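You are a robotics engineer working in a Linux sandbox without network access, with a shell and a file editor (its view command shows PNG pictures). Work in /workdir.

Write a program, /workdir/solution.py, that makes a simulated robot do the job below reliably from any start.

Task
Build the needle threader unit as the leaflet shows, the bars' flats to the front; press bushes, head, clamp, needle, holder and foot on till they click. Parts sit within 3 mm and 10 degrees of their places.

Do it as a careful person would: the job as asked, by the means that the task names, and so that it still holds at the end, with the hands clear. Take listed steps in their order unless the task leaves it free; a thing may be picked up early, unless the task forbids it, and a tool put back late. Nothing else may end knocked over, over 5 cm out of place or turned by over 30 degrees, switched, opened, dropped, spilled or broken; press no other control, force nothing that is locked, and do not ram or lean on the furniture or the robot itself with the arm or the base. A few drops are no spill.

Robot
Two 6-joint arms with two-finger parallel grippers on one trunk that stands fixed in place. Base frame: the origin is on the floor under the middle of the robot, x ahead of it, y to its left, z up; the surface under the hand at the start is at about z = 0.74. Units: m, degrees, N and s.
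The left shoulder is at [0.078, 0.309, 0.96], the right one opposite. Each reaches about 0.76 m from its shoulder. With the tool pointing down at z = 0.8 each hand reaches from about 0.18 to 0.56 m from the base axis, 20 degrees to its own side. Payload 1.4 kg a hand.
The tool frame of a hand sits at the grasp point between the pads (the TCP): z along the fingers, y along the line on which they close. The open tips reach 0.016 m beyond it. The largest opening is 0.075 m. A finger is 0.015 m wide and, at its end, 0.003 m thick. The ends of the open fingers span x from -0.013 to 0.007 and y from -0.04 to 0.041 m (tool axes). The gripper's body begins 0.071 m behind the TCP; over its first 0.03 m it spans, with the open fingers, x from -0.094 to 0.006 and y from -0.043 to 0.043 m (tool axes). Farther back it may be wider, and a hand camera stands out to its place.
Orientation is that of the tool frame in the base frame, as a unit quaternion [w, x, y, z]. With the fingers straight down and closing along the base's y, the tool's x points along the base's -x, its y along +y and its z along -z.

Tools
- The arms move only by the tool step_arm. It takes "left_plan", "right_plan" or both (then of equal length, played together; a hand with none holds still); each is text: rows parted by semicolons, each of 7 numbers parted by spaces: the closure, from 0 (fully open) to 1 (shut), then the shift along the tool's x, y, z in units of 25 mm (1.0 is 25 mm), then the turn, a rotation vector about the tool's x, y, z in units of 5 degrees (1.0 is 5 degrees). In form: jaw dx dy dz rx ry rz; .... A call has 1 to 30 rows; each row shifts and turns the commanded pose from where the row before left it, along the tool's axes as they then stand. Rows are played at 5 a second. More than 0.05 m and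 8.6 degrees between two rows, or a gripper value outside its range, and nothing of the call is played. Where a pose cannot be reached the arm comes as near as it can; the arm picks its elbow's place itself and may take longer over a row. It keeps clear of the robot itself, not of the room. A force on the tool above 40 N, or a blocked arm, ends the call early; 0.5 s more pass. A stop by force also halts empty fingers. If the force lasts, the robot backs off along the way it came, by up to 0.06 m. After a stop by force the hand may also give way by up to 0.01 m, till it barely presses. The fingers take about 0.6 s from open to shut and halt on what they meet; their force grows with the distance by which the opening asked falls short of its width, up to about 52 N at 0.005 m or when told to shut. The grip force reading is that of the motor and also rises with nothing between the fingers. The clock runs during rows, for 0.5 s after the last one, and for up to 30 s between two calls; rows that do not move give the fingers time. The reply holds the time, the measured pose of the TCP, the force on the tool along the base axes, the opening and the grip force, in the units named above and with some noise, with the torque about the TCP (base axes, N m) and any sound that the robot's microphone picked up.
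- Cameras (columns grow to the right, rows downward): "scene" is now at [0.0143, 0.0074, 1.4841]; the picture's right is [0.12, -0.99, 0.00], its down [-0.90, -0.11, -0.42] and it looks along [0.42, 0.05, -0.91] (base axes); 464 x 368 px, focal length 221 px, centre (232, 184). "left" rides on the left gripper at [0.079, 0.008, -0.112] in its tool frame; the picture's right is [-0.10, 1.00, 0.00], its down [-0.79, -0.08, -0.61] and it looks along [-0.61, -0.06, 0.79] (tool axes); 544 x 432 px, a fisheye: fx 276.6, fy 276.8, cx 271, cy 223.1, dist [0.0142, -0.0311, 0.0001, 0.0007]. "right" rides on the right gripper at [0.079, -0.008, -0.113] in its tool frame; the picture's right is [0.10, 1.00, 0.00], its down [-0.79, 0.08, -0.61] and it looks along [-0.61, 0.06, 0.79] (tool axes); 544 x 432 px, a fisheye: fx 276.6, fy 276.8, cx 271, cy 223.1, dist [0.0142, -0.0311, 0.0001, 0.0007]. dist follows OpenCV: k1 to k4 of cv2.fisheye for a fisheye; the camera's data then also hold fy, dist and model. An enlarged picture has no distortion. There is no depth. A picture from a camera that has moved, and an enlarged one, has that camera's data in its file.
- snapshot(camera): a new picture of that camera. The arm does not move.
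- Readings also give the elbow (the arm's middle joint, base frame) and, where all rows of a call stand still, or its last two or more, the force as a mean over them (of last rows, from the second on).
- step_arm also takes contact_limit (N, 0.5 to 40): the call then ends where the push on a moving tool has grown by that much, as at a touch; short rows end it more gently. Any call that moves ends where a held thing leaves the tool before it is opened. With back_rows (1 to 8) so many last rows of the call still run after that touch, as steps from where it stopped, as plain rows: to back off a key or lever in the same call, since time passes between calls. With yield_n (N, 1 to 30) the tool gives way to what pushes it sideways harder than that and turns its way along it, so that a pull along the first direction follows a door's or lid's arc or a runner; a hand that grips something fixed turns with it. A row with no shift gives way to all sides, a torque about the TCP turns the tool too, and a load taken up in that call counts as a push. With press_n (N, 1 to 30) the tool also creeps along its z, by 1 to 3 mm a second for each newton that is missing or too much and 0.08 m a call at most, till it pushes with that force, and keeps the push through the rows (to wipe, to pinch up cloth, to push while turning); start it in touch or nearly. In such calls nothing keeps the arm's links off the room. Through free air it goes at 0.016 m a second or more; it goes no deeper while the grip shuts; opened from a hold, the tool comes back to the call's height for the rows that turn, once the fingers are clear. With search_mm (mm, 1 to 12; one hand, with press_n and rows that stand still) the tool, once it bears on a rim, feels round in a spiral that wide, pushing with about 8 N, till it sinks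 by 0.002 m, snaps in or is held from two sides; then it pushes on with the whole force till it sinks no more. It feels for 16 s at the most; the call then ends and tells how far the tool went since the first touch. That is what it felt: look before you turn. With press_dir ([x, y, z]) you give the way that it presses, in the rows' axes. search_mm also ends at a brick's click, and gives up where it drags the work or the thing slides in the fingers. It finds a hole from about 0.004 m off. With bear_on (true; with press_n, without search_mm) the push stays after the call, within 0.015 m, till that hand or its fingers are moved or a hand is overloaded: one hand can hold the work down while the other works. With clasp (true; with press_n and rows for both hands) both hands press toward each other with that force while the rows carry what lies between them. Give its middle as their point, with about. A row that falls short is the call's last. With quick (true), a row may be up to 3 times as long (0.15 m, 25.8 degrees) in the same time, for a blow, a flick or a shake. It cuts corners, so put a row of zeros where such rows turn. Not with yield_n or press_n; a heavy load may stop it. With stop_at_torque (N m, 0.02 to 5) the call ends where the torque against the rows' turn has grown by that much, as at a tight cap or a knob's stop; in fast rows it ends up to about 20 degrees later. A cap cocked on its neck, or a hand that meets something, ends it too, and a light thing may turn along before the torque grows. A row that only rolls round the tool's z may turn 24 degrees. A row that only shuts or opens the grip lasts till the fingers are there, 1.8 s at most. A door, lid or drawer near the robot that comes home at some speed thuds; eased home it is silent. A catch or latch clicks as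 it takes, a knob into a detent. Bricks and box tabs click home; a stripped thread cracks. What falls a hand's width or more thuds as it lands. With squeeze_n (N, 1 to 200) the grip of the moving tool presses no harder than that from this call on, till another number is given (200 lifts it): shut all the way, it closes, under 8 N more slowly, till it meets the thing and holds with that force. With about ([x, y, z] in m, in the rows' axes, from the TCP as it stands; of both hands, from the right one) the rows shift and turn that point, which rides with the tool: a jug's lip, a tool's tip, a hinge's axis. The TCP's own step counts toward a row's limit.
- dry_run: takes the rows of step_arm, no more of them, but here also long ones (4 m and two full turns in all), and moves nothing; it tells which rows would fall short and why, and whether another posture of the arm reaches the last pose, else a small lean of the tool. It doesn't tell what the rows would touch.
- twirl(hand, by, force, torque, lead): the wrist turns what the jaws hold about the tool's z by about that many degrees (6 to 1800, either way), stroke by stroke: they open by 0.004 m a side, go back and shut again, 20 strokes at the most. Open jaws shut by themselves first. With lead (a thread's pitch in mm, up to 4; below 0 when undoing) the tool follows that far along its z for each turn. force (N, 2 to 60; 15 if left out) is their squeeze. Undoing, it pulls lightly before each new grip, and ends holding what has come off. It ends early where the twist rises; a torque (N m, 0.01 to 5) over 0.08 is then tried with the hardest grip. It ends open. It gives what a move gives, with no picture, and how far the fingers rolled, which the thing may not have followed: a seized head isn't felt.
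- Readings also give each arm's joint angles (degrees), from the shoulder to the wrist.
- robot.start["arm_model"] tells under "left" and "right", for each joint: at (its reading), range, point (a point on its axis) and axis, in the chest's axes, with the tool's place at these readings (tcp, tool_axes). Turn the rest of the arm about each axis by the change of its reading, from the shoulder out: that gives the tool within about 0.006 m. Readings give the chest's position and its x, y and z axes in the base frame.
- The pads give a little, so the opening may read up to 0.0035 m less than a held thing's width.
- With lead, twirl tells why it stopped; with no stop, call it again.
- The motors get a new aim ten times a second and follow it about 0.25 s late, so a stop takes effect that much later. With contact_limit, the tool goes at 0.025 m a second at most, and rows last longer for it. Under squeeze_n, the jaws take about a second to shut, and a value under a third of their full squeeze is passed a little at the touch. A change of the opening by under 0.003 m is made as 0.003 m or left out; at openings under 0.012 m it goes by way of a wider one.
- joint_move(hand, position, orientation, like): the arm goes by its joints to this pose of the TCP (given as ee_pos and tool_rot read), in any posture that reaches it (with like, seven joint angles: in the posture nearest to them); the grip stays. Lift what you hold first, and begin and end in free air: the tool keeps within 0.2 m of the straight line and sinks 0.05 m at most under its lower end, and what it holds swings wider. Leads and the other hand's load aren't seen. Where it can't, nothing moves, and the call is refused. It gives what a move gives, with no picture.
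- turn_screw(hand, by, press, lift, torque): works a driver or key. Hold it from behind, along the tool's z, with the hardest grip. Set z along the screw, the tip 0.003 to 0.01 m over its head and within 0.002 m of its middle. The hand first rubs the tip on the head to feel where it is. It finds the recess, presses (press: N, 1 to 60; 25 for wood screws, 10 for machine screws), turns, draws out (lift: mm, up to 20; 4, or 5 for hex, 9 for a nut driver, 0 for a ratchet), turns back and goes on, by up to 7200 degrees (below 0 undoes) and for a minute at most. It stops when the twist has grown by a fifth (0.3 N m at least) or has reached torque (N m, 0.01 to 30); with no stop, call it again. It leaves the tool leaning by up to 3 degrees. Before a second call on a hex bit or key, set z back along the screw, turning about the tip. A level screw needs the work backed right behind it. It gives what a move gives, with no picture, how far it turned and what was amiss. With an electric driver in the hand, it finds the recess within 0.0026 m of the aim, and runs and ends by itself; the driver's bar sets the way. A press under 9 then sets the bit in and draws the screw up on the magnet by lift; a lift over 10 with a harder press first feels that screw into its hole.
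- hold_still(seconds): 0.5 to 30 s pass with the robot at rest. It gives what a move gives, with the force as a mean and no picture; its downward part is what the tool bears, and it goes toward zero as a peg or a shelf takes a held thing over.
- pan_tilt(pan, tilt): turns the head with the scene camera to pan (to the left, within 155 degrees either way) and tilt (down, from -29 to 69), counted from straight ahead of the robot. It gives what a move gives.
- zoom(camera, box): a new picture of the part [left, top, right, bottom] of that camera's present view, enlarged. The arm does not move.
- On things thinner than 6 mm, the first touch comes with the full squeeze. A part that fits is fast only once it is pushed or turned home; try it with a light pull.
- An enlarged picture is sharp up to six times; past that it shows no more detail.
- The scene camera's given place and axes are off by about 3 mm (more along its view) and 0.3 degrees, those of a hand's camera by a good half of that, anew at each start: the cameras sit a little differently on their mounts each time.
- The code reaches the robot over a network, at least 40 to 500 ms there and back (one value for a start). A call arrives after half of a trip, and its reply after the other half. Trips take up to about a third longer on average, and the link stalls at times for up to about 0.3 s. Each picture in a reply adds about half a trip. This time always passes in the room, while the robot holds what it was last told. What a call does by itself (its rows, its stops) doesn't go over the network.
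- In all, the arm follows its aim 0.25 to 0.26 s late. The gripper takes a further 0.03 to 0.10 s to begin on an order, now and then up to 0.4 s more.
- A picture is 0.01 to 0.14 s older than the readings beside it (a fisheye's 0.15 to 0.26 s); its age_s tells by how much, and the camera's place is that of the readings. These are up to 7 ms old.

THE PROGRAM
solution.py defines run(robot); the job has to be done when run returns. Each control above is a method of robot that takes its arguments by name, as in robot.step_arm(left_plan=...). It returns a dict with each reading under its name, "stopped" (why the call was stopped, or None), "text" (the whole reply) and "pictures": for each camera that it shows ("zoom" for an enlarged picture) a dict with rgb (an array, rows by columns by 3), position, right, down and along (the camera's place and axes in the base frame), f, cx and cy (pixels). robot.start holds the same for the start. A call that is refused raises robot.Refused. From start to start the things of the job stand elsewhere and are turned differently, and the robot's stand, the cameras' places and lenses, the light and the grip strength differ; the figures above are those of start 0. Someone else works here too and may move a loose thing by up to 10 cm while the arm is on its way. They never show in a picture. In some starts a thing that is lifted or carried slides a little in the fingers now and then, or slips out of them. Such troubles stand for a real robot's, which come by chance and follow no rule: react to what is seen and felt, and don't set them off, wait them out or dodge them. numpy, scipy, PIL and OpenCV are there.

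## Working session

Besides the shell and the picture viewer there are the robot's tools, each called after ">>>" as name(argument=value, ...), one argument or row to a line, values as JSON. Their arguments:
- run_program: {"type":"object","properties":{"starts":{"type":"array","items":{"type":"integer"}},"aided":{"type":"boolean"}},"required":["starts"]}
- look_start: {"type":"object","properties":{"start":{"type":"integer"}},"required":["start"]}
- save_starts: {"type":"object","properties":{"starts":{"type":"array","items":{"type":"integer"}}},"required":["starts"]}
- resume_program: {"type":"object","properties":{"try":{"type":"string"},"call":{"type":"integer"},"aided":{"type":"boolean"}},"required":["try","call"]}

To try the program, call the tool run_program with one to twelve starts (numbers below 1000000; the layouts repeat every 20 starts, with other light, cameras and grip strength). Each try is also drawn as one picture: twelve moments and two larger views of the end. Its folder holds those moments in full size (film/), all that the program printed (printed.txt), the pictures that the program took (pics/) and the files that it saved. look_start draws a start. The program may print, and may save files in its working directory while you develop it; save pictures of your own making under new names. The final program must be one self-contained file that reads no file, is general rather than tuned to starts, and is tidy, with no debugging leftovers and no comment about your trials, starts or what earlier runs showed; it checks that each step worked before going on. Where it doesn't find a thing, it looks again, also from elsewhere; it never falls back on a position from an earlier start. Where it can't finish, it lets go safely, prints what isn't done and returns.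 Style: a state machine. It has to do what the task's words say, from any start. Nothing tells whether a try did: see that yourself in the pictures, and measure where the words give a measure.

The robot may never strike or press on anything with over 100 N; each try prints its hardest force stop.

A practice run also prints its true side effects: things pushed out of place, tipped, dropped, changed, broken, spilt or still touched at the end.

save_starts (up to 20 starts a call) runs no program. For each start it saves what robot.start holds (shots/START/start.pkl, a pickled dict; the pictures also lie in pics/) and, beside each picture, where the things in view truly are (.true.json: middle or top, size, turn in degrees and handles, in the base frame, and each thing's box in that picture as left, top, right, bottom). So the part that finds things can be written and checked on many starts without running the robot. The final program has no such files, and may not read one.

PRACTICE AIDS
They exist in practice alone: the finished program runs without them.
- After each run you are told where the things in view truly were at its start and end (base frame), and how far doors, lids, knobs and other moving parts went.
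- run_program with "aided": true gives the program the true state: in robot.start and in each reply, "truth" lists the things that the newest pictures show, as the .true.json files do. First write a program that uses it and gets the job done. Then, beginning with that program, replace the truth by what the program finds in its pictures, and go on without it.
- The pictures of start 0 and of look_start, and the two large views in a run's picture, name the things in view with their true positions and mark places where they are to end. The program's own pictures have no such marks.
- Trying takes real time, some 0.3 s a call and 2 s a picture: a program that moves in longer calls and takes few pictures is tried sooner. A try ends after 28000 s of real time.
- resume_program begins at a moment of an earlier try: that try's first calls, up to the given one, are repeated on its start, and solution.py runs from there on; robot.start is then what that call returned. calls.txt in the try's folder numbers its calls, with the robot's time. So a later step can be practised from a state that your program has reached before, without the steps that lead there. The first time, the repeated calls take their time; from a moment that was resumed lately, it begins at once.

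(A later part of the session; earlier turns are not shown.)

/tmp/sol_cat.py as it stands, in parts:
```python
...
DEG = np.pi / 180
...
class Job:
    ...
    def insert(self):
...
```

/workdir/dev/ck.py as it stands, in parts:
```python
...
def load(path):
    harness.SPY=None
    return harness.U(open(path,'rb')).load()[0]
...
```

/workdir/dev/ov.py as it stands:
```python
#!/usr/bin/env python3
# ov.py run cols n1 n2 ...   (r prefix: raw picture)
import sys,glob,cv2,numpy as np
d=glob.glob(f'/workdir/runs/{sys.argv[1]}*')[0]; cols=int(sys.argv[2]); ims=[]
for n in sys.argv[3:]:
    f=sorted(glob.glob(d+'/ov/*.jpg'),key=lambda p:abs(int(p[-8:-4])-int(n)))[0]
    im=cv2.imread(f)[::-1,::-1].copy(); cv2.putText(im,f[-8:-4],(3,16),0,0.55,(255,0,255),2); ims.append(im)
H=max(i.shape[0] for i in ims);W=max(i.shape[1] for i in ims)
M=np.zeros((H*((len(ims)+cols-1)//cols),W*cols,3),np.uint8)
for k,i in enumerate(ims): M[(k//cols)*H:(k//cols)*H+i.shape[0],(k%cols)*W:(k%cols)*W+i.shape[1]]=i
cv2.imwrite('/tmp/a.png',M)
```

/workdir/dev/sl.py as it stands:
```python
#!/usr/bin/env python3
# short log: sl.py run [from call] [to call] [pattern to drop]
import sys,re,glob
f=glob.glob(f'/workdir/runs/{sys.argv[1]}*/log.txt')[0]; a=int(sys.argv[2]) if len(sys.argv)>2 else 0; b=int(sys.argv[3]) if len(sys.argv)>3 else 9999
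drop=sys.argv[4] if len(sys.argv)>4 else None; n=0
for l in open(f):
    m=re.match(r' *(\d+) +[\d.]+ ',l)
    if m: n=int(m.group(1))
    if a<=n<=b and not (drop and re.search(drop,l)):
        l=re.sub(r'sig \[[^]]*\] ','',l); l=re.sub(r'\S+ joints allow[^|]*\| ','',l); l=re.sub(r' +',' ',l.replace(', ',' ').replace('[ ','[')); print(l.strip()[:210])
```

View /workdir/runs/024_start0/film.png

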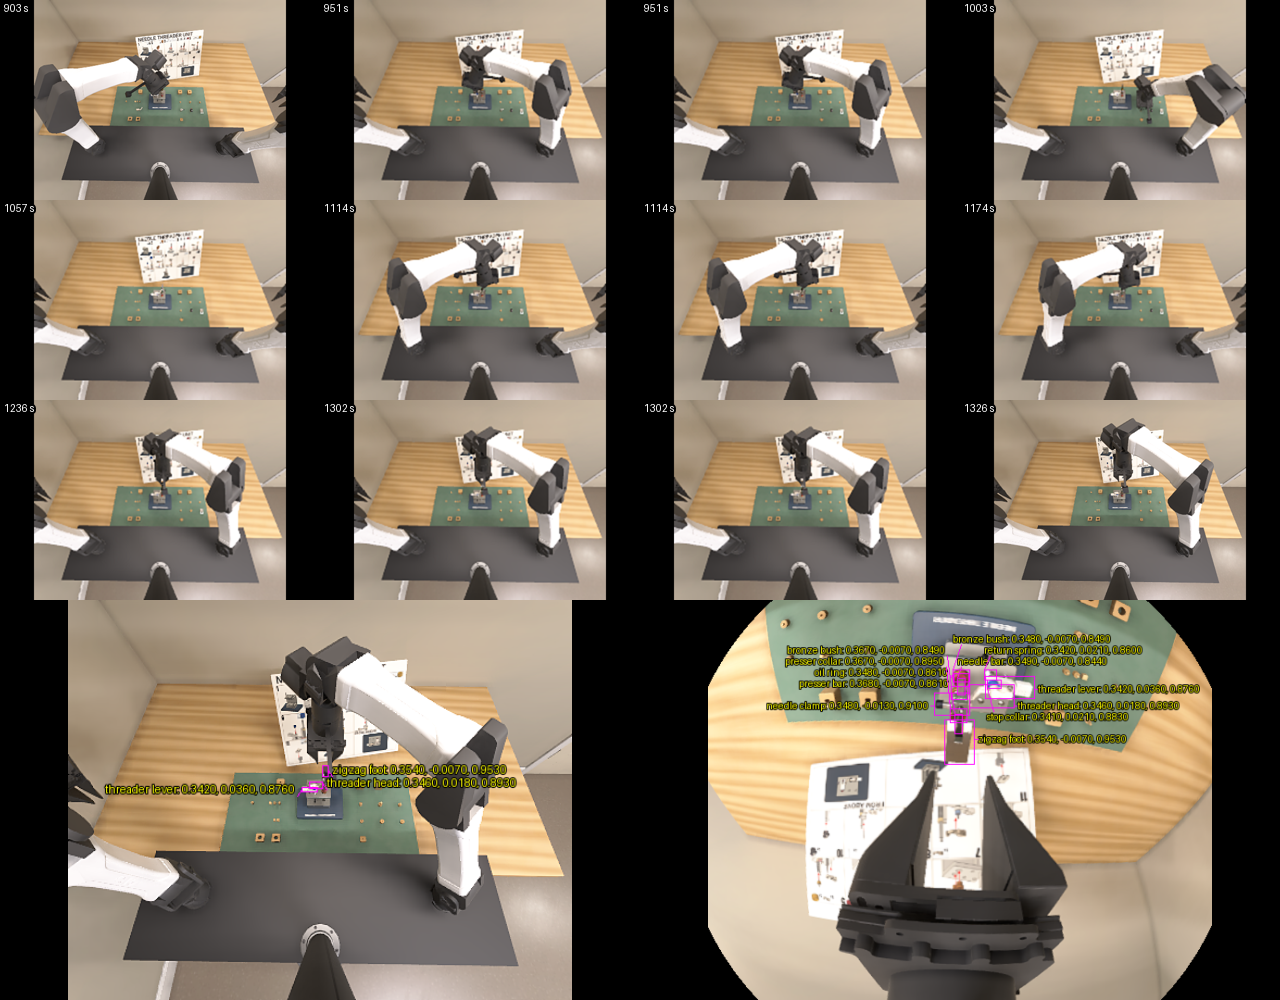

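```bash
cd /workdir; python3 dev/sl.py 024_start0 670 756 'nudge|real|push|PLAN' | sed 's/presser b.*//' | cut -c1-140 | head -60; python3 dev/ov.py 024_start0 3 690 694 739 756 799 842
```

```text
670 1044.9 fit Z all 0.48/2265 part 0.69/219 right [-0.3 -0.1 0.4 -0.0 -0.0 0.0] clamp [0.0 -0.1 -0.1 0.1 0.3 0.5] 
670 1044.9 CHOOSE clamp
670 1044.9 APPROACH needle left (-90 20) (-90 20) at [230. -130. 753.]
676 1069.8 fit W all 0.59/824 part 0.18/26 left [0.8 0.9 0.3 -0.2 0.1 0.1]
677 1069.8 fit Z all 0.64/423 part 0.37/38 left [-0.1 -0.2 -0.0 0.1 0.0 0.1]
677 1069.8 GRASP needle
678 1073.7 slide 40 miss [-0.85 6.71 -5.88 1.07 0.31 0.03] F [-0.3 0.3 0.5] gap 17.0
681 1077.3 settle [-0.9 7. -5.9 1.1 0.3 0. ] 3 -> [-0.4 1. -1.2 -0. 0.1 0. ]
682 1080.2 slide 15 miss [-0.77 4.06 -3.99 0.46 0.46 -0.1 ] F [-0.2 0.8 0.3] gap 17.0
685 1083.8 settle [-0.9 4.2 -4. 0.5 0.5 -0.1] 3 -> [0.2 0. -0.3 -0.6 0.2 -0.1]
686 1083.8 fit Z all 0.57/298 part 0.55/57 left [0.5 0.5 0.0 0.1 0.1 -0.0]
688 1086.6 settle [-1.3 -0.5 -0.2 -0.7 0.1 -0.2] 2 -> [-0. 0.6 -0.6 -0.6 0. 0. ]
690 1088.8 fit Z all 0.59/302 part 0.74/27 left [0.2 0.4 0.0 0.1 -0.0 -0.1] needle [-0.0 -0.0 0.0 0.1 0.5 0.0]
690 1088.8 LIFT needle gap 0.5 off [-118.01 -123.02 -156.8 ] tilt [0.53 -0.12] yaw 0.0 hold [0.09 0.5 -1.01 -0.43 0.29 -0.09]
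691 1092.0 slide 23 miss [1.04 -1.24 8.65 -1.03 -0.54 0.05] F [1.1 -1.5 -1.1] gap 0.5
691 1092.0 CARRY needle gap 0.5 off [-119.33 -121.26 -142.46] tilt [1.07 -1.15] yaw -0.0
694 1100.4 fit W all 0.47/2004 part 0.25/22 left [-0.1 -0.1 -1.3 -0.2 0.1 -0.2] needle [-0.1 0.0 -0.0 0.0 0.1 0.0] 
694 1100.4 alt part 0.25/20 [-0.2 0.4 -0.2 -1.4 -0.0 0.0]
695 1100.4 fit Z all 0.42/2238 part 0.74/19 left [0.1 -0.5 1.0 -0.1 -0.1 0.1] needle [-0.1 -0.0 0.0 0.0 0.1 -0.0] 
695 1100.4 alt part 0.84/17 [-0.1 -0.1 0.6 0.1 0.1 0.0]
695 1100.4 ALIGN needle gap 0.5 off [0.35 -1.79 23.46] tilt [-0.16 -0.26] yaw 0.3 hold [0.03 0.45 -0.97 -0.42 0.35 -0.09]
696 1103.9 slide 9 miss [-1.77 4.21 -2.38 0.51 0.67 -0.11] F [0.3 1.2 -0.7] gap 0.5
710 1121.0 settle [-2.1 4.5 -3.4 0.5 0.7 -0.1] 14 -> [-0.7 1.2 -2.2 -1.2 1.3 -0.8]
711 1121.0 fit Z all 0.41/2264 part 0.54/27 left [0.1 -0.8 0.4 0.0 0.1 0.1] needle [0.0 -0.1 0.1 0.0 -0.0 -0.0] 
711 1121.0 alt part 0.77/26 [0.0 -1.2 -1.1 -4.1 0.0 -0.0]
725 1139.1 settle [-0.4 2. -0.6 2.8 1.4 -0.8] 14 -> [1. 0.9 0.5 0.1 2. -1. ]
726 1139.1 fit Z all 0.35/2213 part 0.43/19 left [-0.5 0.7 0.1 0.0 -0.1 -0.0] needle [-0.1 -0.5 0.3 -0.6 0.2 -0.0] 
726 1139.1 alt part 0.62/31 [-0.2 -0.9 -0.1 -3.5 0.4 -0.0]
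733 1148.2 settle [0.2 2.5 0.2 3.8 1.7 -0.9] 7 -> [-0. 0. 1.7 2.5 2.1 -1.2]
734 1148.2 fit Z all 0.36/2236 part 0.55/33 left [-0.1 -0.1 0.1 0.0 0.0 0.0] needle [0.1 -0.2 -0.3 0.0 -0.1 0.0] 
734 1148.2 alt part 0.53/27 [0.0 -0.1 -0.2 0.3 0.2 0.0]
739 1154.8 settle [-0.3 0.6 2. 2.4 2.2 -1.2] 5 -> [0.2 0.3 1.5 2. 2.3 -1.2]
740 1154.8 fit Z all 0.37/2245 part 0.69/33 left [-0.0 -0.1 0.2 0.0 -0.0 -0.1] needle [-0.1 0.2 0.0 0.7 0.1 -0.0] 
740 1154.8 alt part 0.70/27 [-0.1 0.2 -0.1 0.3 0.2 0.0]
740 1154.8 ENGAGE needle gap 0.5 off [0.33 -0.36 12.75] tilt [-2.2 1.35] yaw 1.4
741 1156.8 INSERT needle gap 0.5 off [-0.97 -0.79 6.43] tilt [-1.5 0.84] yaw 1.2
742 1159.0 slide 8 miss [0.27 1.7 -5.79 0.8 0.5 -0.14] F [-3.1 3.7 -1.1] gap 0.7
745 1163.7 slide 3 miss [0.74 2.11 -2.13 0.37 0.13 0.24] F [-2.8 2.6 -2.2] gap 0.7
745 1163.7 PRESS needle gap 0.7 off [-0.41 -2.52 1.12] tilt [-0.13 0.37] yaw -0.2
753 1173.7 RELEASE needle gap 0.7 off [-0.53 -2.71 -0.41] tilt [0.08 0.05] yaw -0.2
755 1178.2 slide 35 miss [-0.24 2.37 6.36 -0.43 -0.55 0.02] F [0. -0.4 -0.9] gap 15.6
755 1178.2 CHECK needle
756 1178.2 fit Z all 0.42/2034 part 0.50/37 left [-0.5 -0.2 -0.0 0.0 0.1 0.0] needle [-0.0 -0.0 -0.5 -0.1 -0.1 0.1] 
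756 1178.2 CHOOSE needle
756 1178.2 APPROACH holder right (0 12) (0 12) at [290. -195. 761.]
```

View /tmp/a.png

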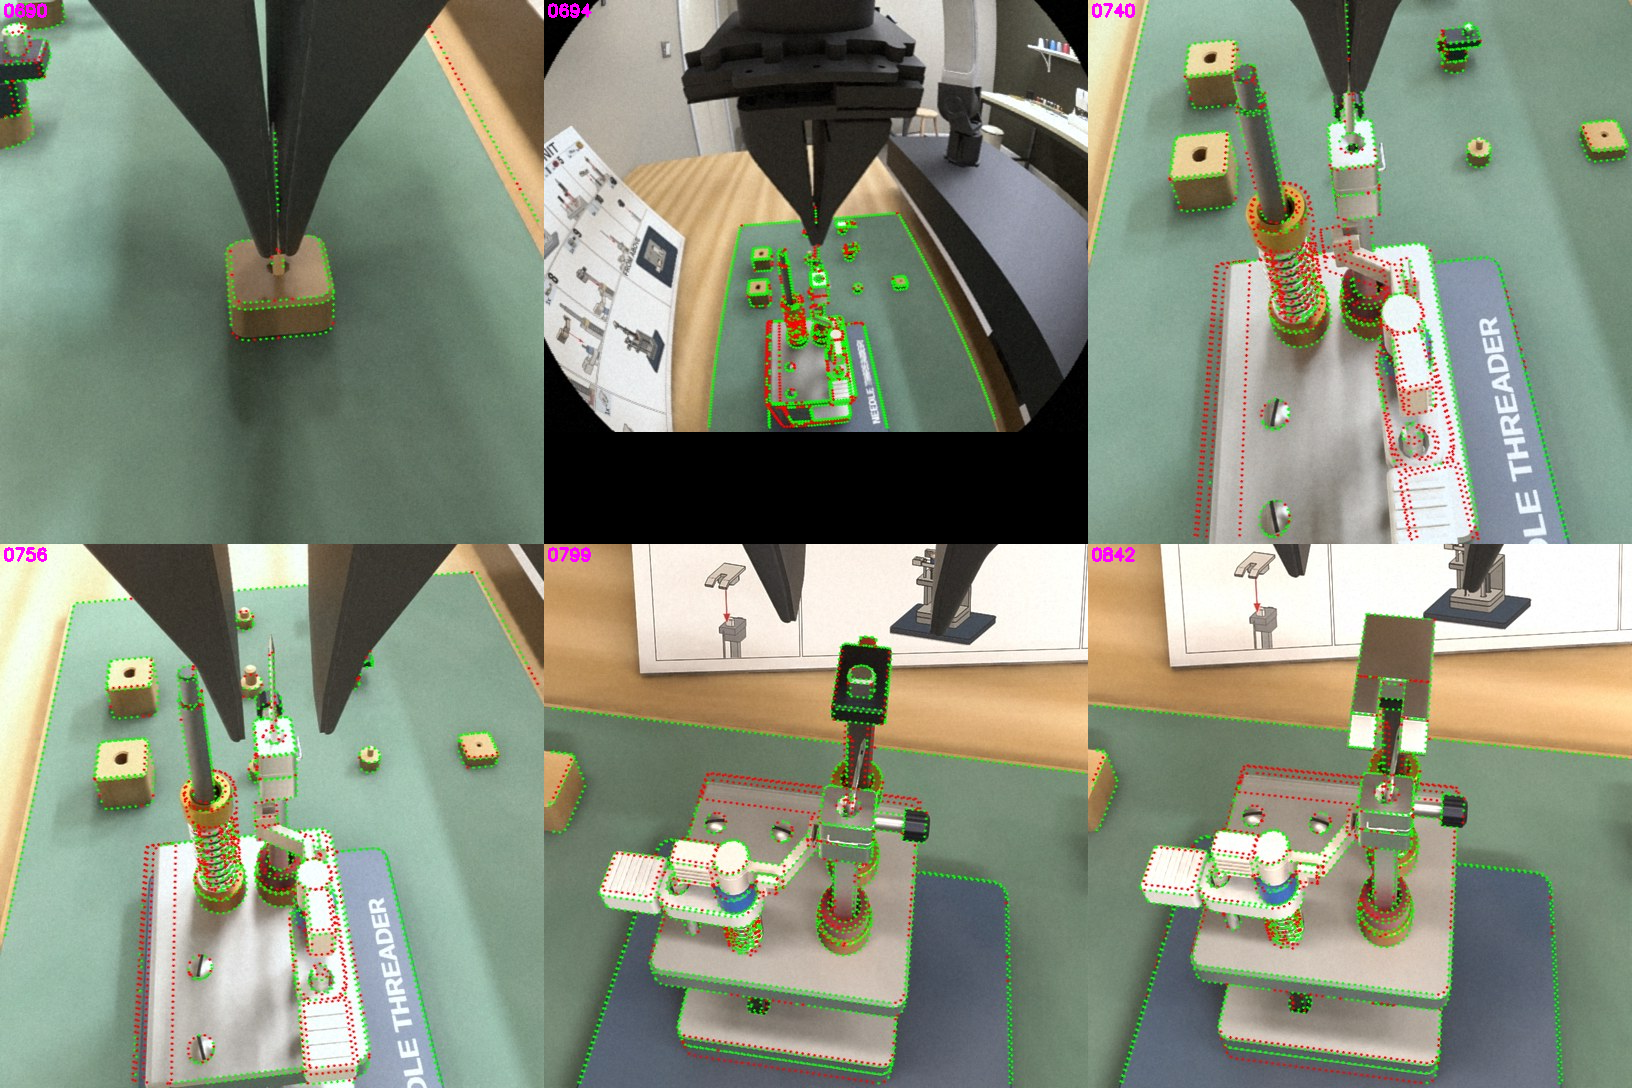

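```bash
cd /workdir; python3 dev/sl.py 024_start0 696 726 'real|push|PLAN|fit|alt' | cut -c1-120 | head -32; cat > /tmp/t4.py <<'E'
import sys; sys.path.insert(0,'/workdir/dev')
from ld import *
import itertools
def plays(run):
    f=open(f'/workdir/runs/{run}/plays.pkl','rb');P=[]
    try:
        while 1:P.append(pickle.load(f))
    except EOFError:pass
    return P
if __name__=='__main__':
  for p in plays('024_start0'):
    if p['by'] in('slide','travel') and p['state'] in('grasp','approach','carry','align','release','lift'):
        ch=(p['q']-p['q0'])/DEG; lag=(p['aims'][-2]-p['q'])/DEG
        print(p['n'],p['side'],p['state'][:5],p['by'][:2],'q',(p['q']/DEG).round(0),' '.join(f'{l:5.1f}' if abs(c)>0.4 else '    .' for l,c in zip(lag,ch)))
E
python3 /tmp/t4.py | head -48
```

```text
696 1103.9 slide 9 miss [-1.77 4.21 -2.38 0.51 0.67 -0.11] F [0.3 1.2 -0.7] gap 0.5
697 1105.1 nudge [0. -0.25 0.95 0. -0.41 0. ] [-0.16 0.15 0.27 0.17 -0.42 -0.03]
698 1106.4 nudge [0. -0.26 0.52 0. -0.34 0. ] [-0.18 0. 0.08 0.03 -0.49 0.08]
699 1107.6 nudge [0. -0.24 0.4 0. -0.26 -0.17] [-0.24 -0.24 0.53 -0.09 -0.29 -0.36]
700 1108.8 nudge [0.23 0. 0. 0. 0. 0.07] [0.01 -0.06 0.06 -0.12 0.02 0.1 ]
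701 1110.0 nudge [0.26 0. 0. 0. 0. -0.42] [0.04 -0. -0.01 -0.02 -0.06 -0.46]
702 1111.2 nudge [0.22 0. 0. 0. 0. -0.22] [0.08 0.12 -0.22 0.18 0.1 -0.38]
703 1112.4 nudge [0. 0. 0. 0. -0.41 0.09] [-0.15 0.05 -0.69 0.15 -0.24 0.11]
704 1113.7 nudge [0.23 0. 0.49 0. 0. 0. ] [0.06 0.02 0.25 -0.02 -0.02 0.01]
705 1115.0 nudge [0. 0. 0.27 0. -0.34 0. ] [-0.06 -0.05 -0.29 -0.02 -0.37 -0.01]
706 1116.2 nudge [0. -0. 0.65 0. 0. 0.64] [-0.16 -0.03 0.39 -0.09 0.03 0.27]
707 1117.4 nudge [0.24 0. 0.28 0. 0. -0.43] [-0.05 -0.1 0.21 -0.03 -0.07 -0.44]
708 1118.6 nudge [0.32 0.14 0. 0. 0. -0.8 ] [0.15 0.45 -0.11 0.07 0.09 -0.66]
709 1119.8 nudge [0.24 -0.2 0. 0. 0. -0.36] [-0.01 0.01 -0.24 0.08 -0.07 -0.33]
710 1121.0 nudge [0. -0.32 0.37 0. -0.13 1.5 ] [0.05 -0.3 -0.12 0.19 -0.08 1.19]
710 1121.0 settle [-2.1 4.5 -3.4 0.5 0.7 -0.1] 14 -> [-0.7 1.2 -2.2 -1.2 1.3 -0.8]
712 1122.8 nudge [0. 0.14 0. 0.34 -0.28 0. ] [-0.18 0.53 -0. 0.75 -0.34 -0.05]
713 1124.4 nudge [0. -0.22 -0.18 0. 0. 1.5 ] [0.07 -0.41 -1.41 0.07 0.23 1.97]
714 1125.7 nudge [0. 0.78 0. 0.83 -0.3 -1.24] [-0.13 1.01 0.02 0.79 -0.38 -1.11]
715 1126.9 nudge [0. -0.11 -0. 0. -0.3 -0.77] [-0.2 -0.24 -0.03 -0.16 -0.2 -0.68]
716 1128.1 nudge [0. 0.13 0. -0. -0.74 -1.39] [0.03 0.36 -0.21 0.01 -0.76 -1.35]
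717 1129.3 nudge [0. 0. 0. 0.2 0. -0. ] [-0.03 0.06 -0.18 0.23 0.01 -0. ]
718 1130.5 nudge [0. -0. 0. 0.18 0. 0.29] [-0.09 -0.06 0.12 0.19 0.04 0.27]
719 1131.7 nudge [0. 0. 0. 0. 0. 0.9] [-0.18 -0.11 0.12 -0.1 -0.1 0.47]
720 1132.9 nudge [0. 0. 0. 0. -0.29 0.38] [-0.21 0.24 -0.42 0.35 -0.3 0.49]
721 1134.3 nudge [0. 0. 0. 0. -0.44 -0.22] [-0.08 -0.11 -0.05 -0.22 -0.56 -0.47]
722 1135.5 nudge [0. -0. 0.32 0. 0. 0.61] [0.02 0.05 0.18 0.06 0.11 0.6 ]
723 1136.7 nudge [0. -0. 0. 0. -0.2 -0.58] [-0.18 -0.04 0.04 -0.05 -0.19 -0.48]
724 1137.9 nudge [0.19 0. 0. 0. 0. -0.32] [-0.02 0.11 -0.15 0.13 -0.04 -0.34]
725 1139.1 nudge [0.19 0. 0. 0. 0. 0. ] [0.04 0.02 -0.06 0.02 -0.01 -0.17]
725 1139.1 settle [-0.4 2. -0.6 2.8 1.4 -0.8] 14 -> [1. 0.9 0.5 0.1 2. -1. ]
594 1 appro tr q [49.  4. 95. 71. 91.  4.]   1.1  -1.2  -1.4   0.7  -1.1  -0.6
597 -1 appro tr q [ 60.  47.  76.  40.  78. -29.]   0.2   1.3   1.1  -1.2   1.0   0.1
600 -1 grasp sl q [ 60.  50.  75.  38.  78. -28.]     .   1.3  -0.7  -1.5     .   0.4
602 -1 grasp sl q [ 60.  52.  73.  38.  78. -28.]     .   1.0   0.1  -2.2     .     .
610 -1 lift sl q [ 60.  52.  71.  42.  77. -28.]     .  -2.9  -0.4   1.0     .     .
611 -1 carry tr q [ 46.  30.  78.  59.  74. -42.]  -1.0  -2.3   1.4  -1.5  -1.8  -1.5
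614 -1 align sl q [ 46.  30.  80.  57.  73. -43.]     .     .   1.0  -1.1     .  -1.1
636 -1 relea sl q [ 46.  32.  71.  66.  74. -42.]     .     .  -0.2   0.9     .     .
640 -1 appro tr q [ 33.  15. 127.  30.  94.  32.]  -0.0   0.9   1.3  -1.6   0.4   0.2
643 -1 grasp sl q [ 33.  18. 129.  25.  94.  33.]     .   0.8   1.3  -1.6     .   0.0
646 -1 grasp sl q [ 33.  19. 131.  22.  94.  33.]   0.0   0.9   1.4  -1.8     .   0.2
652 -1 lift sl q [ 33.  15. 130.  27.  94.  33.]     .  -1.5  -1.1   1.4     .     .
653 -1 carry tr q [43. 29. 74. 69. 96. 42.]   0.4   1.3  -1.0   1.4   0.4   0.2
656 -1 align sl q [43. 30. 76. 67. 96. 42.]     .   1.3   1.3  -1.5     .     .
669 -1 relea sl q [44. 29. 72. 72. 96. 43.]   0.3  -2.3  -0.6   0.9     .   0.5
672 -1 appro tr q [-49.   3.  95.  71.  89.  -4.]  -0.5  -1.0   0.7  -1.5  -1.3  -0.9
675 1 appro tr q [-68.  41.  82.  38.  98.  21.]   0.1   0.8   0.0  -1.9  -0.5  -0.1
678 1 grasp sl q [-68.  43.  86.  31.  98.  21.]     .   1.1   2.2  -1.7     .     .
682 1 grasp sl q [-68.  44.  88.  28.  97.  21.]     .   1.1   2.2  -1.9     .     .
691 1 lift sl q [-68.  44.  85.  34.  98.  21.]     .  -3.0  -0.0   0.4     .     .
693 1 carry tr q [-46.  28.  74.  64. 103.  42.]   0.2   0.5   0.3   0.3   0.1   0.1
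696 1 align sl q [-46.  27.  75.  62. 103.  43.]     .     .   2.1  -1.4     .     .
755 1 relea sl q [-46.  30.  71.  71.  98.  44.]   1.1  -2.7   1.7   0.8   1.4   1.4
758 1 appro tr q [49.  4. 95. 71. 90.  4.]   1.4  -1.1   0.8     .  -0.9  -0.3
760 -1 appro tr q [ 22.  10. 134.  26.  92.  22.]  -0.2   1.3   0.8  -1.4   1.0   0.1
763 -1 grasp sl q [ 23.  13. 137.  20.  92.  22.]     .   1.6   0.4  -1.1     .     .
764 -1 grasp sl q [ 23.  16. 139.  17.  92.  22.]     .   1.1   0.5  -1.5     .     .
775 -1 lift sl q [ 23.  10. 137.  23.  93.  22.]     .  -1.3  -1.0   0.9     .     .
776 -1 carry tr q [42. 34. 60. 78. 96. 41.]   0.2   1.3  -0.8   0.9   1.2   0.5
779 -1 align sl q [42. 34. 61. 76. 96. 41.]     .     .   1.1  -1.5     .     .
798 -1 relea sl q [42. 37. 52. 85. 96. 41.]     .     .  -0.2   0.8     .     .
801 -1 appro tr q [  9.   7. 138.  25.  90.   8.]  -1.0  -1.2   1.0  -1.9  -1.3  -1.3
804 -1 grasp sl q [  9.  10. 141.  19.  90.   8.]     .   1.4   0.7  -1.5     .     .
805 -1 grasp sl q [  9.  12. 143.  14.  90.   8.]     .   1.3   0.6  -1.3     .     .
819 -1 lift sl q [  9.   7. 141.  21.  90.   8.]     .  -1.3  -0.8   0.6     .     .
821 -1 carry tr q [42. 34. 58. 80. 96. 40.]   0.3   1.0  -0.5   0.9   1.3   0.6
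824 -1 align sl q [42. 34. 61. 77. 96. 41.]     .     .   1.7  -1.7     .   0.7
841 -1 relea sl q [43. 34. 54. 83. 96. 42.]     .   0.9  -0.1   0.7     .   0.7
```

```bash
cd /workdir; ls; wc -l src/*.py dev/*.py; cat src/s1_geometry.py src/s2_shapes.py
```

```text
dev
pics
runs
shots
solution.py
src
start0
   118 src/s1_geometry.py
   180 src/s2_shapes.py
    86 src/s3_model.py
   254 src/s4_vision.py
   274 src/s5_hand.py
   182 src/s6_bench.py
   139 src/s7_plan.py
   262 src/s8_job.py
   101 dev/bundle.py
     9 dev/ck.py
   106 dev/harness.py
    28 dev/kin0.py
    30 dev/kin1.py
    20 dev/lags.py
    38 dev/ld.py
    39 dev/lib0.py
    20 dev/lib1.py
    12 dev/mont.py
    11 dev/ov.py
    21 dev/plot.py
    10 dev/show.py
    10 dev/sl.py
  1950 total
import re

import numpy as np
import cv2
from scipy.linalg import block_diag
from scipy.spatial import ConvexHull
from scipy.spatial.transform import Rotation

DEG = np.pi / 180
UP = np.array([0.0, 0.0, 1.0])


# ---------------------------------------------------------------- poses (mm, radians)

def pose(place=(0, 0, 0), axes=None):
    result = np.eye(4)
    result[:3, 3] = place
    if axes is not None:
        result[:3, :3] = axes
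    return result


def turn(vector):
    return cv2.Rodrigues(np.array(vector, float))[0]


def inverse(T):
    return pose(-T[:3, :3].T @ T[:3, 3], T[:3, :3].T)


def carry(T, points):
    return np.asarray(points, float) @ T[:3, :3].T + T[:3, 3]


def stepped(T, step):
    """T shifted by step[:3] and turned by step[3:], both in its own axes."""
    return T @ pose(step[:3], turn(step[3:]))


def step_between(A, B):
    D = inverse(A) @ B
    return np.r_[D[:3, 3], Rotation.from_matrix(D[:3, :3]).as_rotvec()]


def raised(T, height):
    return pose(UP * height) @ T


def unit(v):
    return v / np.maximum(np.linalg.norm(v, axis=-1, keepdims=True), 1e-9)


def spread(shift, degrees):
    """Covariance of a pose from the standard deviations of its shift and its turn."""
    return np.diag(np.r_[np.ones(3) * shift, np.ones(3) * degrees * DEG] ** 2)


# ---------------------------------------------------------------- arm kinematics (side: +1 left, -1 right)

JOINT_RANGE = np.array([[-148, 173], [-88, 118], [38, 175], [-88, 88], [2, 178], [-118, 118]]) * DEG
UPPER_ARM, FOREARM, FOREARM_BEND = 264.0, np.hypot(245, 60), np.arctan2(60, 245)


def about(axis, angle):
    return turn(np.eye(3)[axis] * angle)


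def tool_axes(yaw, lean):
    """Fingers down, then leaning forward by lean, then swung about the vertical by yaw (degrees)."""
    return about(2, yaw * DEG) @ about(1, np.pi - lean * DEG)


def joint_frames(side, q):
    """The point and the axis of each joint, and the tool's pose."""
    swing = about(2, q[0])
    out, across = swing[:, 0], swing[:, 1]
    elbow_angle, wrist_angle = q[1] + q[2] - FOREARM_BEND, q[1] + q[2] + q[3] - np.pi / 2
    base = np.array([60.0, 300 * side, 960])
    shoulder = base + 20 * out
    elbow = shoulder + UPPER_ARM * (np.sin(q[1]) * out + np.cos(q[1]) * UP)
    wrist = elbow + FOREARM * (np.sin(elbow_angle) * out + np.cos(elbow_angle) * UP)
    link = swing @ about(1, wrist_angle)
    centre = wrist + 74 * link[:, 0]
    axes = link @ about(2, np.pi / 2 - q[4]) @ about(0, q[5]) @ about(1, np.pi / 2)
    return (np.array([base, shoulder, elbow, wrist, centre, centre]), np.array([UP, across, across, across, -link[:, 2], axes[:, 2]]),
            pose(centre + axes @ [44, 0, 166.3], axes))


def forward(side, q):
    return joint_frames(side, q)[2]


def jacobian(side, q):
    """Shift and turn of the tool, in base axes, for each joint's turn."""
    points, axes, tool = joint_frames(side, q)
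    return np.r_[np.cross(axes, tool[:3, 3] - points).T, axes.T]


def joints(side, T):
    """The joint angles for a tool pose, or None where the arm is too short."""
    centre = carry(T, [-44, 0, -166.3]) - [60, 300 * side, 960]
    swing = np.arctan2(centre[1], centre[0])
    M = about(2, -swing) @ T[:3, :3] @ about(1, -np.pi / 2)
    wrist_angle = np.arctan2(-M[2, 0], M[0, 0])
    out, up = np.hypot(*centre[:2]) - 20 - 74 * np.cos(wrist_angle), centre[2] + 74 * np.sin(wrist_angle)
    cosine = (out ** 2 + up ** 2 - UPPER_ARM ** 2 - FOREARM ** 2) / (2 * UPPER_ARM * FOREARM)
    if abs(cosine) > 1:
        return None
    bend = np.arccos(cosine)
    shoulder = np.arctan2(out, up) - np.arctan2(FOREARM * np.sin(bend), UPPER_ARM + FOREARM * cosine)
    elbow = bend + FOREARM_BEND
    return np.array([swing, shoulder, elbow, wrist_angle - shoulder - elbow + np.pi / 2, np.arccos(M[1, 0]), np.arctan2(-M[1, 2], M[1, 1])])


def joint_margin(side, T):
    """How far, in degrees, the joints stay from their stops at this pose."""
    q = joints(side, T)
    return -99.0 if q is None else min((q - JOINT_RANGE[:, 0]).min(), (JOINT_RANGE[:, 1] - q).min()) / DEG


# ---------------------------------------------------------------- shapes

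class Solid:
    """A convex body lofted through rings of points: its bounding planes and its edges.

    An edge is a row of two ends, the normals of its two faces, how far it lies under the
    surface, and a wire radius. A hollow one is the mouth of a hole and hides nothing.
    """

    def __init__(self, rings, hollow=False):
        rings = np.array(rings, float)
        after = np.roll(rings, -1, axis=1)
        sides = unit(np.cross(after[1:] - rings[:-1], rings[1:] - after[:-1]))
        self.centre = rings.mean((0, 1))
        if np.sum(sides * (rings[:-1] - self.centre)) * (-1 if hollow else 1) < 0:
            sides = -sides
        axis = rings[-1].mean(0) - rings[0].mean(0)
        caps = [unit(np.cross(r - r.mean(0), a - r.mean(0)).sum(0)) for r, a in zip(rings[[0, -1]], after[[0, -1]])]
        caps = [np.tile(c * np.sign(c @ axis) * s, (rings.shape[1], 1)) for c, s in zip(caps, (-1, 1))]
        faces = np.concatenate([[caps[0]], sides, [caps[1]]])
        sunk = (rings[-1, 0, 2] - rings[..., 2:]) * hollow
        edges = np.concatenate([rings, after, faces[:-1], faces[1:], sunk, 0 * sunk], axis=2)
        if hollow:
            self.edges, self.planes = edges[1:].reshape(-1, 14), None
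        else:
            upright = np.concatenate([rings[:-1], rings[1:], np.roll(sides, 1, axis=1), sides, sunk[1:], sunk[1:]], axis=2)
            self.edges = np.concatenate([edges, upright]).reshape(-1, 14)
            normals = np.concatenate([sides.reshape(-1, 3), caps[0][:1], caps[1][:1]])
            self.planes = np.c_[normals, (rings.reshape(-1, 3) @ normals.T).max(0)]
        self.points = rings.reshape(-1, 3)


class Wire:
    """A round wire along a path; only its outline shows."""

    def __init__(self, path, thickness):
        count = len(path) - 1
        self.points, self.planes = path, None
        self.edges = np.concatenate([np.c_[path[:-1], path[1:], np.zeros((count, 7)), np.full(count, side * thickness / 2)]
                                     for side in (-1, 1)])


def circle(x, y, diameter, sides=24, flat=None):
    """A polygon; with flat, its front is cut off at that distance from the middle."""
    angles = np.arange(sides) * 2 * np.pi / sides
    if flat is not None:
        angles = np.linspace(-1, 1, sides) * np.arccos(-2 * flat / diameter)
    return np.c_[x + diameter / 2 * np.cos(angles), y + diameter / 2 * np.sin(angles)]


def oblong(x0, x1, y0, y1, radius):
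    corners = (x1 - radius, y1 - radius), (x0 + radius, y1 - radius), (x0 + radius, y0 + radius), (x1 - radius, y0 + radius)
    count = 5 if radius > 1.2 else 2
    return np.concatenate([np.array(c) + radius * np.c_[np.cos(a), np.sin(a)] for k, c in enumerate(corners)
                           for a in [(k + np.linspace(0, 1, count)) * np.pi / 2]])


def ring_at(outline, z, inset=0.0):
    along = unit(np.roll(outline, -1, axis=0) - outline)
    inward = np.c_[-along[:, 1], along[:, 0]]
    before = np.roll(inward, 1, axis=0)
    outline = outline + inset * (inward + before) / (1 + np.sum(inward * before, axis=1, keepdims=True))
    return np.c_[outline, np.full(len(outline), z)]


def prism(outline, z0, z1, under=0.0, over=0.0):
    """An upright prism with bevels of those widths under and over it."""
    foot = [ring_at(outline, z0, under), ring_at(outline, z0 + under)] if under else [ring_at(outline, z0)]
    head = [ring_at(outline, z1 - over), ring_at(outline, z1, over)] if over else [ring_at(outline, z1)]
    return Solid(foot + head)


def rod(x, y, diameter, z0, z1, under=0.0, over=0.0, sides=24, flat=None):
    return prism(circle(x, y, diameter, sides, flat), z0, z1, under, over)


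def box(x0, x1, y0, y1, z0, z1, radius=0.1, under=0.0, over=0.0):
    return prism(oblong(x0, x1, y0, y1, radius), z0, z1, under, over)


def hole(x, y, diameter, z, bevel, sides=24, flat=None):
    outline = circle(x, y, diameter, sides, flat)
    return Solid([ring_at(outline, z - bevel - 1), ring_at(outline, z - bevel), ring_at(outline, z, -bevel)], hollow=True)


def pin(x, z, diameter, y0, y1):
    """A rod that lies along y."""
    outline = circle(x, z, diameter)
    return Solid([ring_at(outline, y)[:, [0, 2, 1]] for y in (y0, y1)])


def beam(x0, y0, z0, x1, y1, z1, width, height):
    """A bar of oblong section between two points."""
    ends = np.array([[x0, y0, z0], [x1, y1, z1]], float)
    side = unit(np.cross(UP, ends[1] - ends[0]))
    top = unit(np.cross(ends[1] - ends[0], side))
    return Solid([[end + a * width / 2 * side + b * height / 2 * top for a, b in ((1, 1), (-1, 1), (-1, -1), (1, -1))] for end in ends])


def coil(diameter, thickness, z0, z1, turns, phase):
    t = np.linspace(0, 1, 24 * round(abs(turns)))
    angles = 2 * np.pi * (turns * t + phase)
    return Wire(np.c_[diameter / 2 * np.cos(angles), diameter / 2 * np.sin(angles), z0 + (z1 - z0) * t], thickness)


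class Shape:
    """Solids that move as one, with their edges cut into short pieces."""

    def __init__(self, *solids):
        self.solids = solids
        self.blocking = [s for s in solids if s.planes is not None]
        self.points = np.concatenate([s.points for s in solids])
        self.bounds = self.points.min(0), self.points.max(0)
        edges = np.concatenate([s.edges for s in solids])
        counts = np.ceil(np.linalg.norm(edges[:, 3:6] - edges[:, :3], axis=1) / 5).astype(int)
        self.source = np.repeat(np.arange(len(edges)), counts)
        self.share = 1 / counts[self.source]
        self.begin = (np.arange(len(self.source)) - np.repeat(np.cumsum(counts) - counts, counts)) * self.share
        self.edges = edges[self.source]
        span = self.edges[:, 3:6] - self.edges[:, :3]
        self.edges[:, :3] += span * self.begin[:, None]
        self.edges[:, 3:6] = span * self.share[:, None]
        self.crease = np.sum(self.edges[:, 6:9] * self.edges[:, 9:12], axis=1) < np.cos(35 * DEG)
        self.low = np.array([s.points.min(0) for s in self.blocking]).reshape(-1, 3)
        self.high = np.array([s.points.max(0) for s in self.blocking]).reshape(-1, 3)
        self.dots = self.edges[np.unique(np.round(self.edges[:, :3] / 1.2), axis=0, return_index=True)[1], :3]

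    def reaches(self, T, place, distance):
        """Whether the shape's bounds, at pose T, come that near to the place."""
        local = carry(inverse(T), place)
        return np.linalg.norm(local - np.clip(local, *self.bounds)) < distance

    def distance(self, points, limit):
        """About how far the nearest of the points is from the solids, up to the limit."""
        points = points[np.all((points > self.bounds[0] - limit) & (points < self.bounds[1] + limit), axis=1)]
        near = np.all((points > self.low[:, None] - limit) & (points < self.high[:, None] + limit), axis=2)
        return min([limit] + [(points[which] @ solid.planes[:, :3].T - solid.planes[:, 3]).max(1).min()
                              for solid, which in zip(self.blocking, near) if which.any()])

    def gap(self, other, T, limit):
        """The room, up to the limit, between this shape and another one whose pose in these axes is T."""
        middle = carry(T, (other.bounds[0] + other.bounds[1]) / 2)
        half = np.abs(T[:3, :3]) @ (other.bounds[1] - other.bounds[0]) / 2 + limit
        if np.any((middle - half > self.bounds[1]) | (middle + half < self.bounds[0])):
            return limit
        return min(self.distance(carry(T, other.dots), limit), other.distance(carry(inverse(T), self.dots), limit))

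    def hides(self, points, eye):
        """Which of the points this shape hides from the eye (all in its own axes)."""
        hidden = np.zeros(len(points), bool)
        rays = eye - points
        slopes = 1 / np.where(np.abs(rays) < 1e-9, 1e-9, rays)
        a, b = (self.low[:, None] - points) * slopes, (self.high[:, None] - points) * slopes
        near = np.maximum(np.minimum(a, b).max(2), 0) < np.minimum(np.maximum(a, b).min(2), 1)
        for solid, which in zip(self.blocking, near):
            which = np.flatnonzero(which & ~hidden)
            if len(which):
                rate = rays[which] @ solid.planes[:, :3].T
                reach = (solid.planes[:, 3] - 0.06 - points[which] @ solid.planes[:, :3].T) / np.where(rate == 0, 1e-9, rate)
                hidden[which] = np.where(rate < 0, reach, 0).max(1) < np.where(rate >= 0, reach, 1).min(1)
        return hidden


class Body:
    """Something with a pose in its parent's axes: a part, a hand, a finger, a camera."""

    def __init__(self, name, local, parent=None, shape=None, weight=1.0):
        self.name, self.local, self.parent, self.shape, self.weight = name, local, parent, shape, weight
        self.cov = None

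    def world(self):
        return self.local if self.parent is None else self.parent.world() @ self.local

    def rides_on(self, other):
        return self is other or (self.parent is not None and self.parent.rides_on(other))

    def attach(self, parent, cov):
        self.local, self.parent, self.cov = inverse(parent.world()) @ self.world(), parent, cov
```

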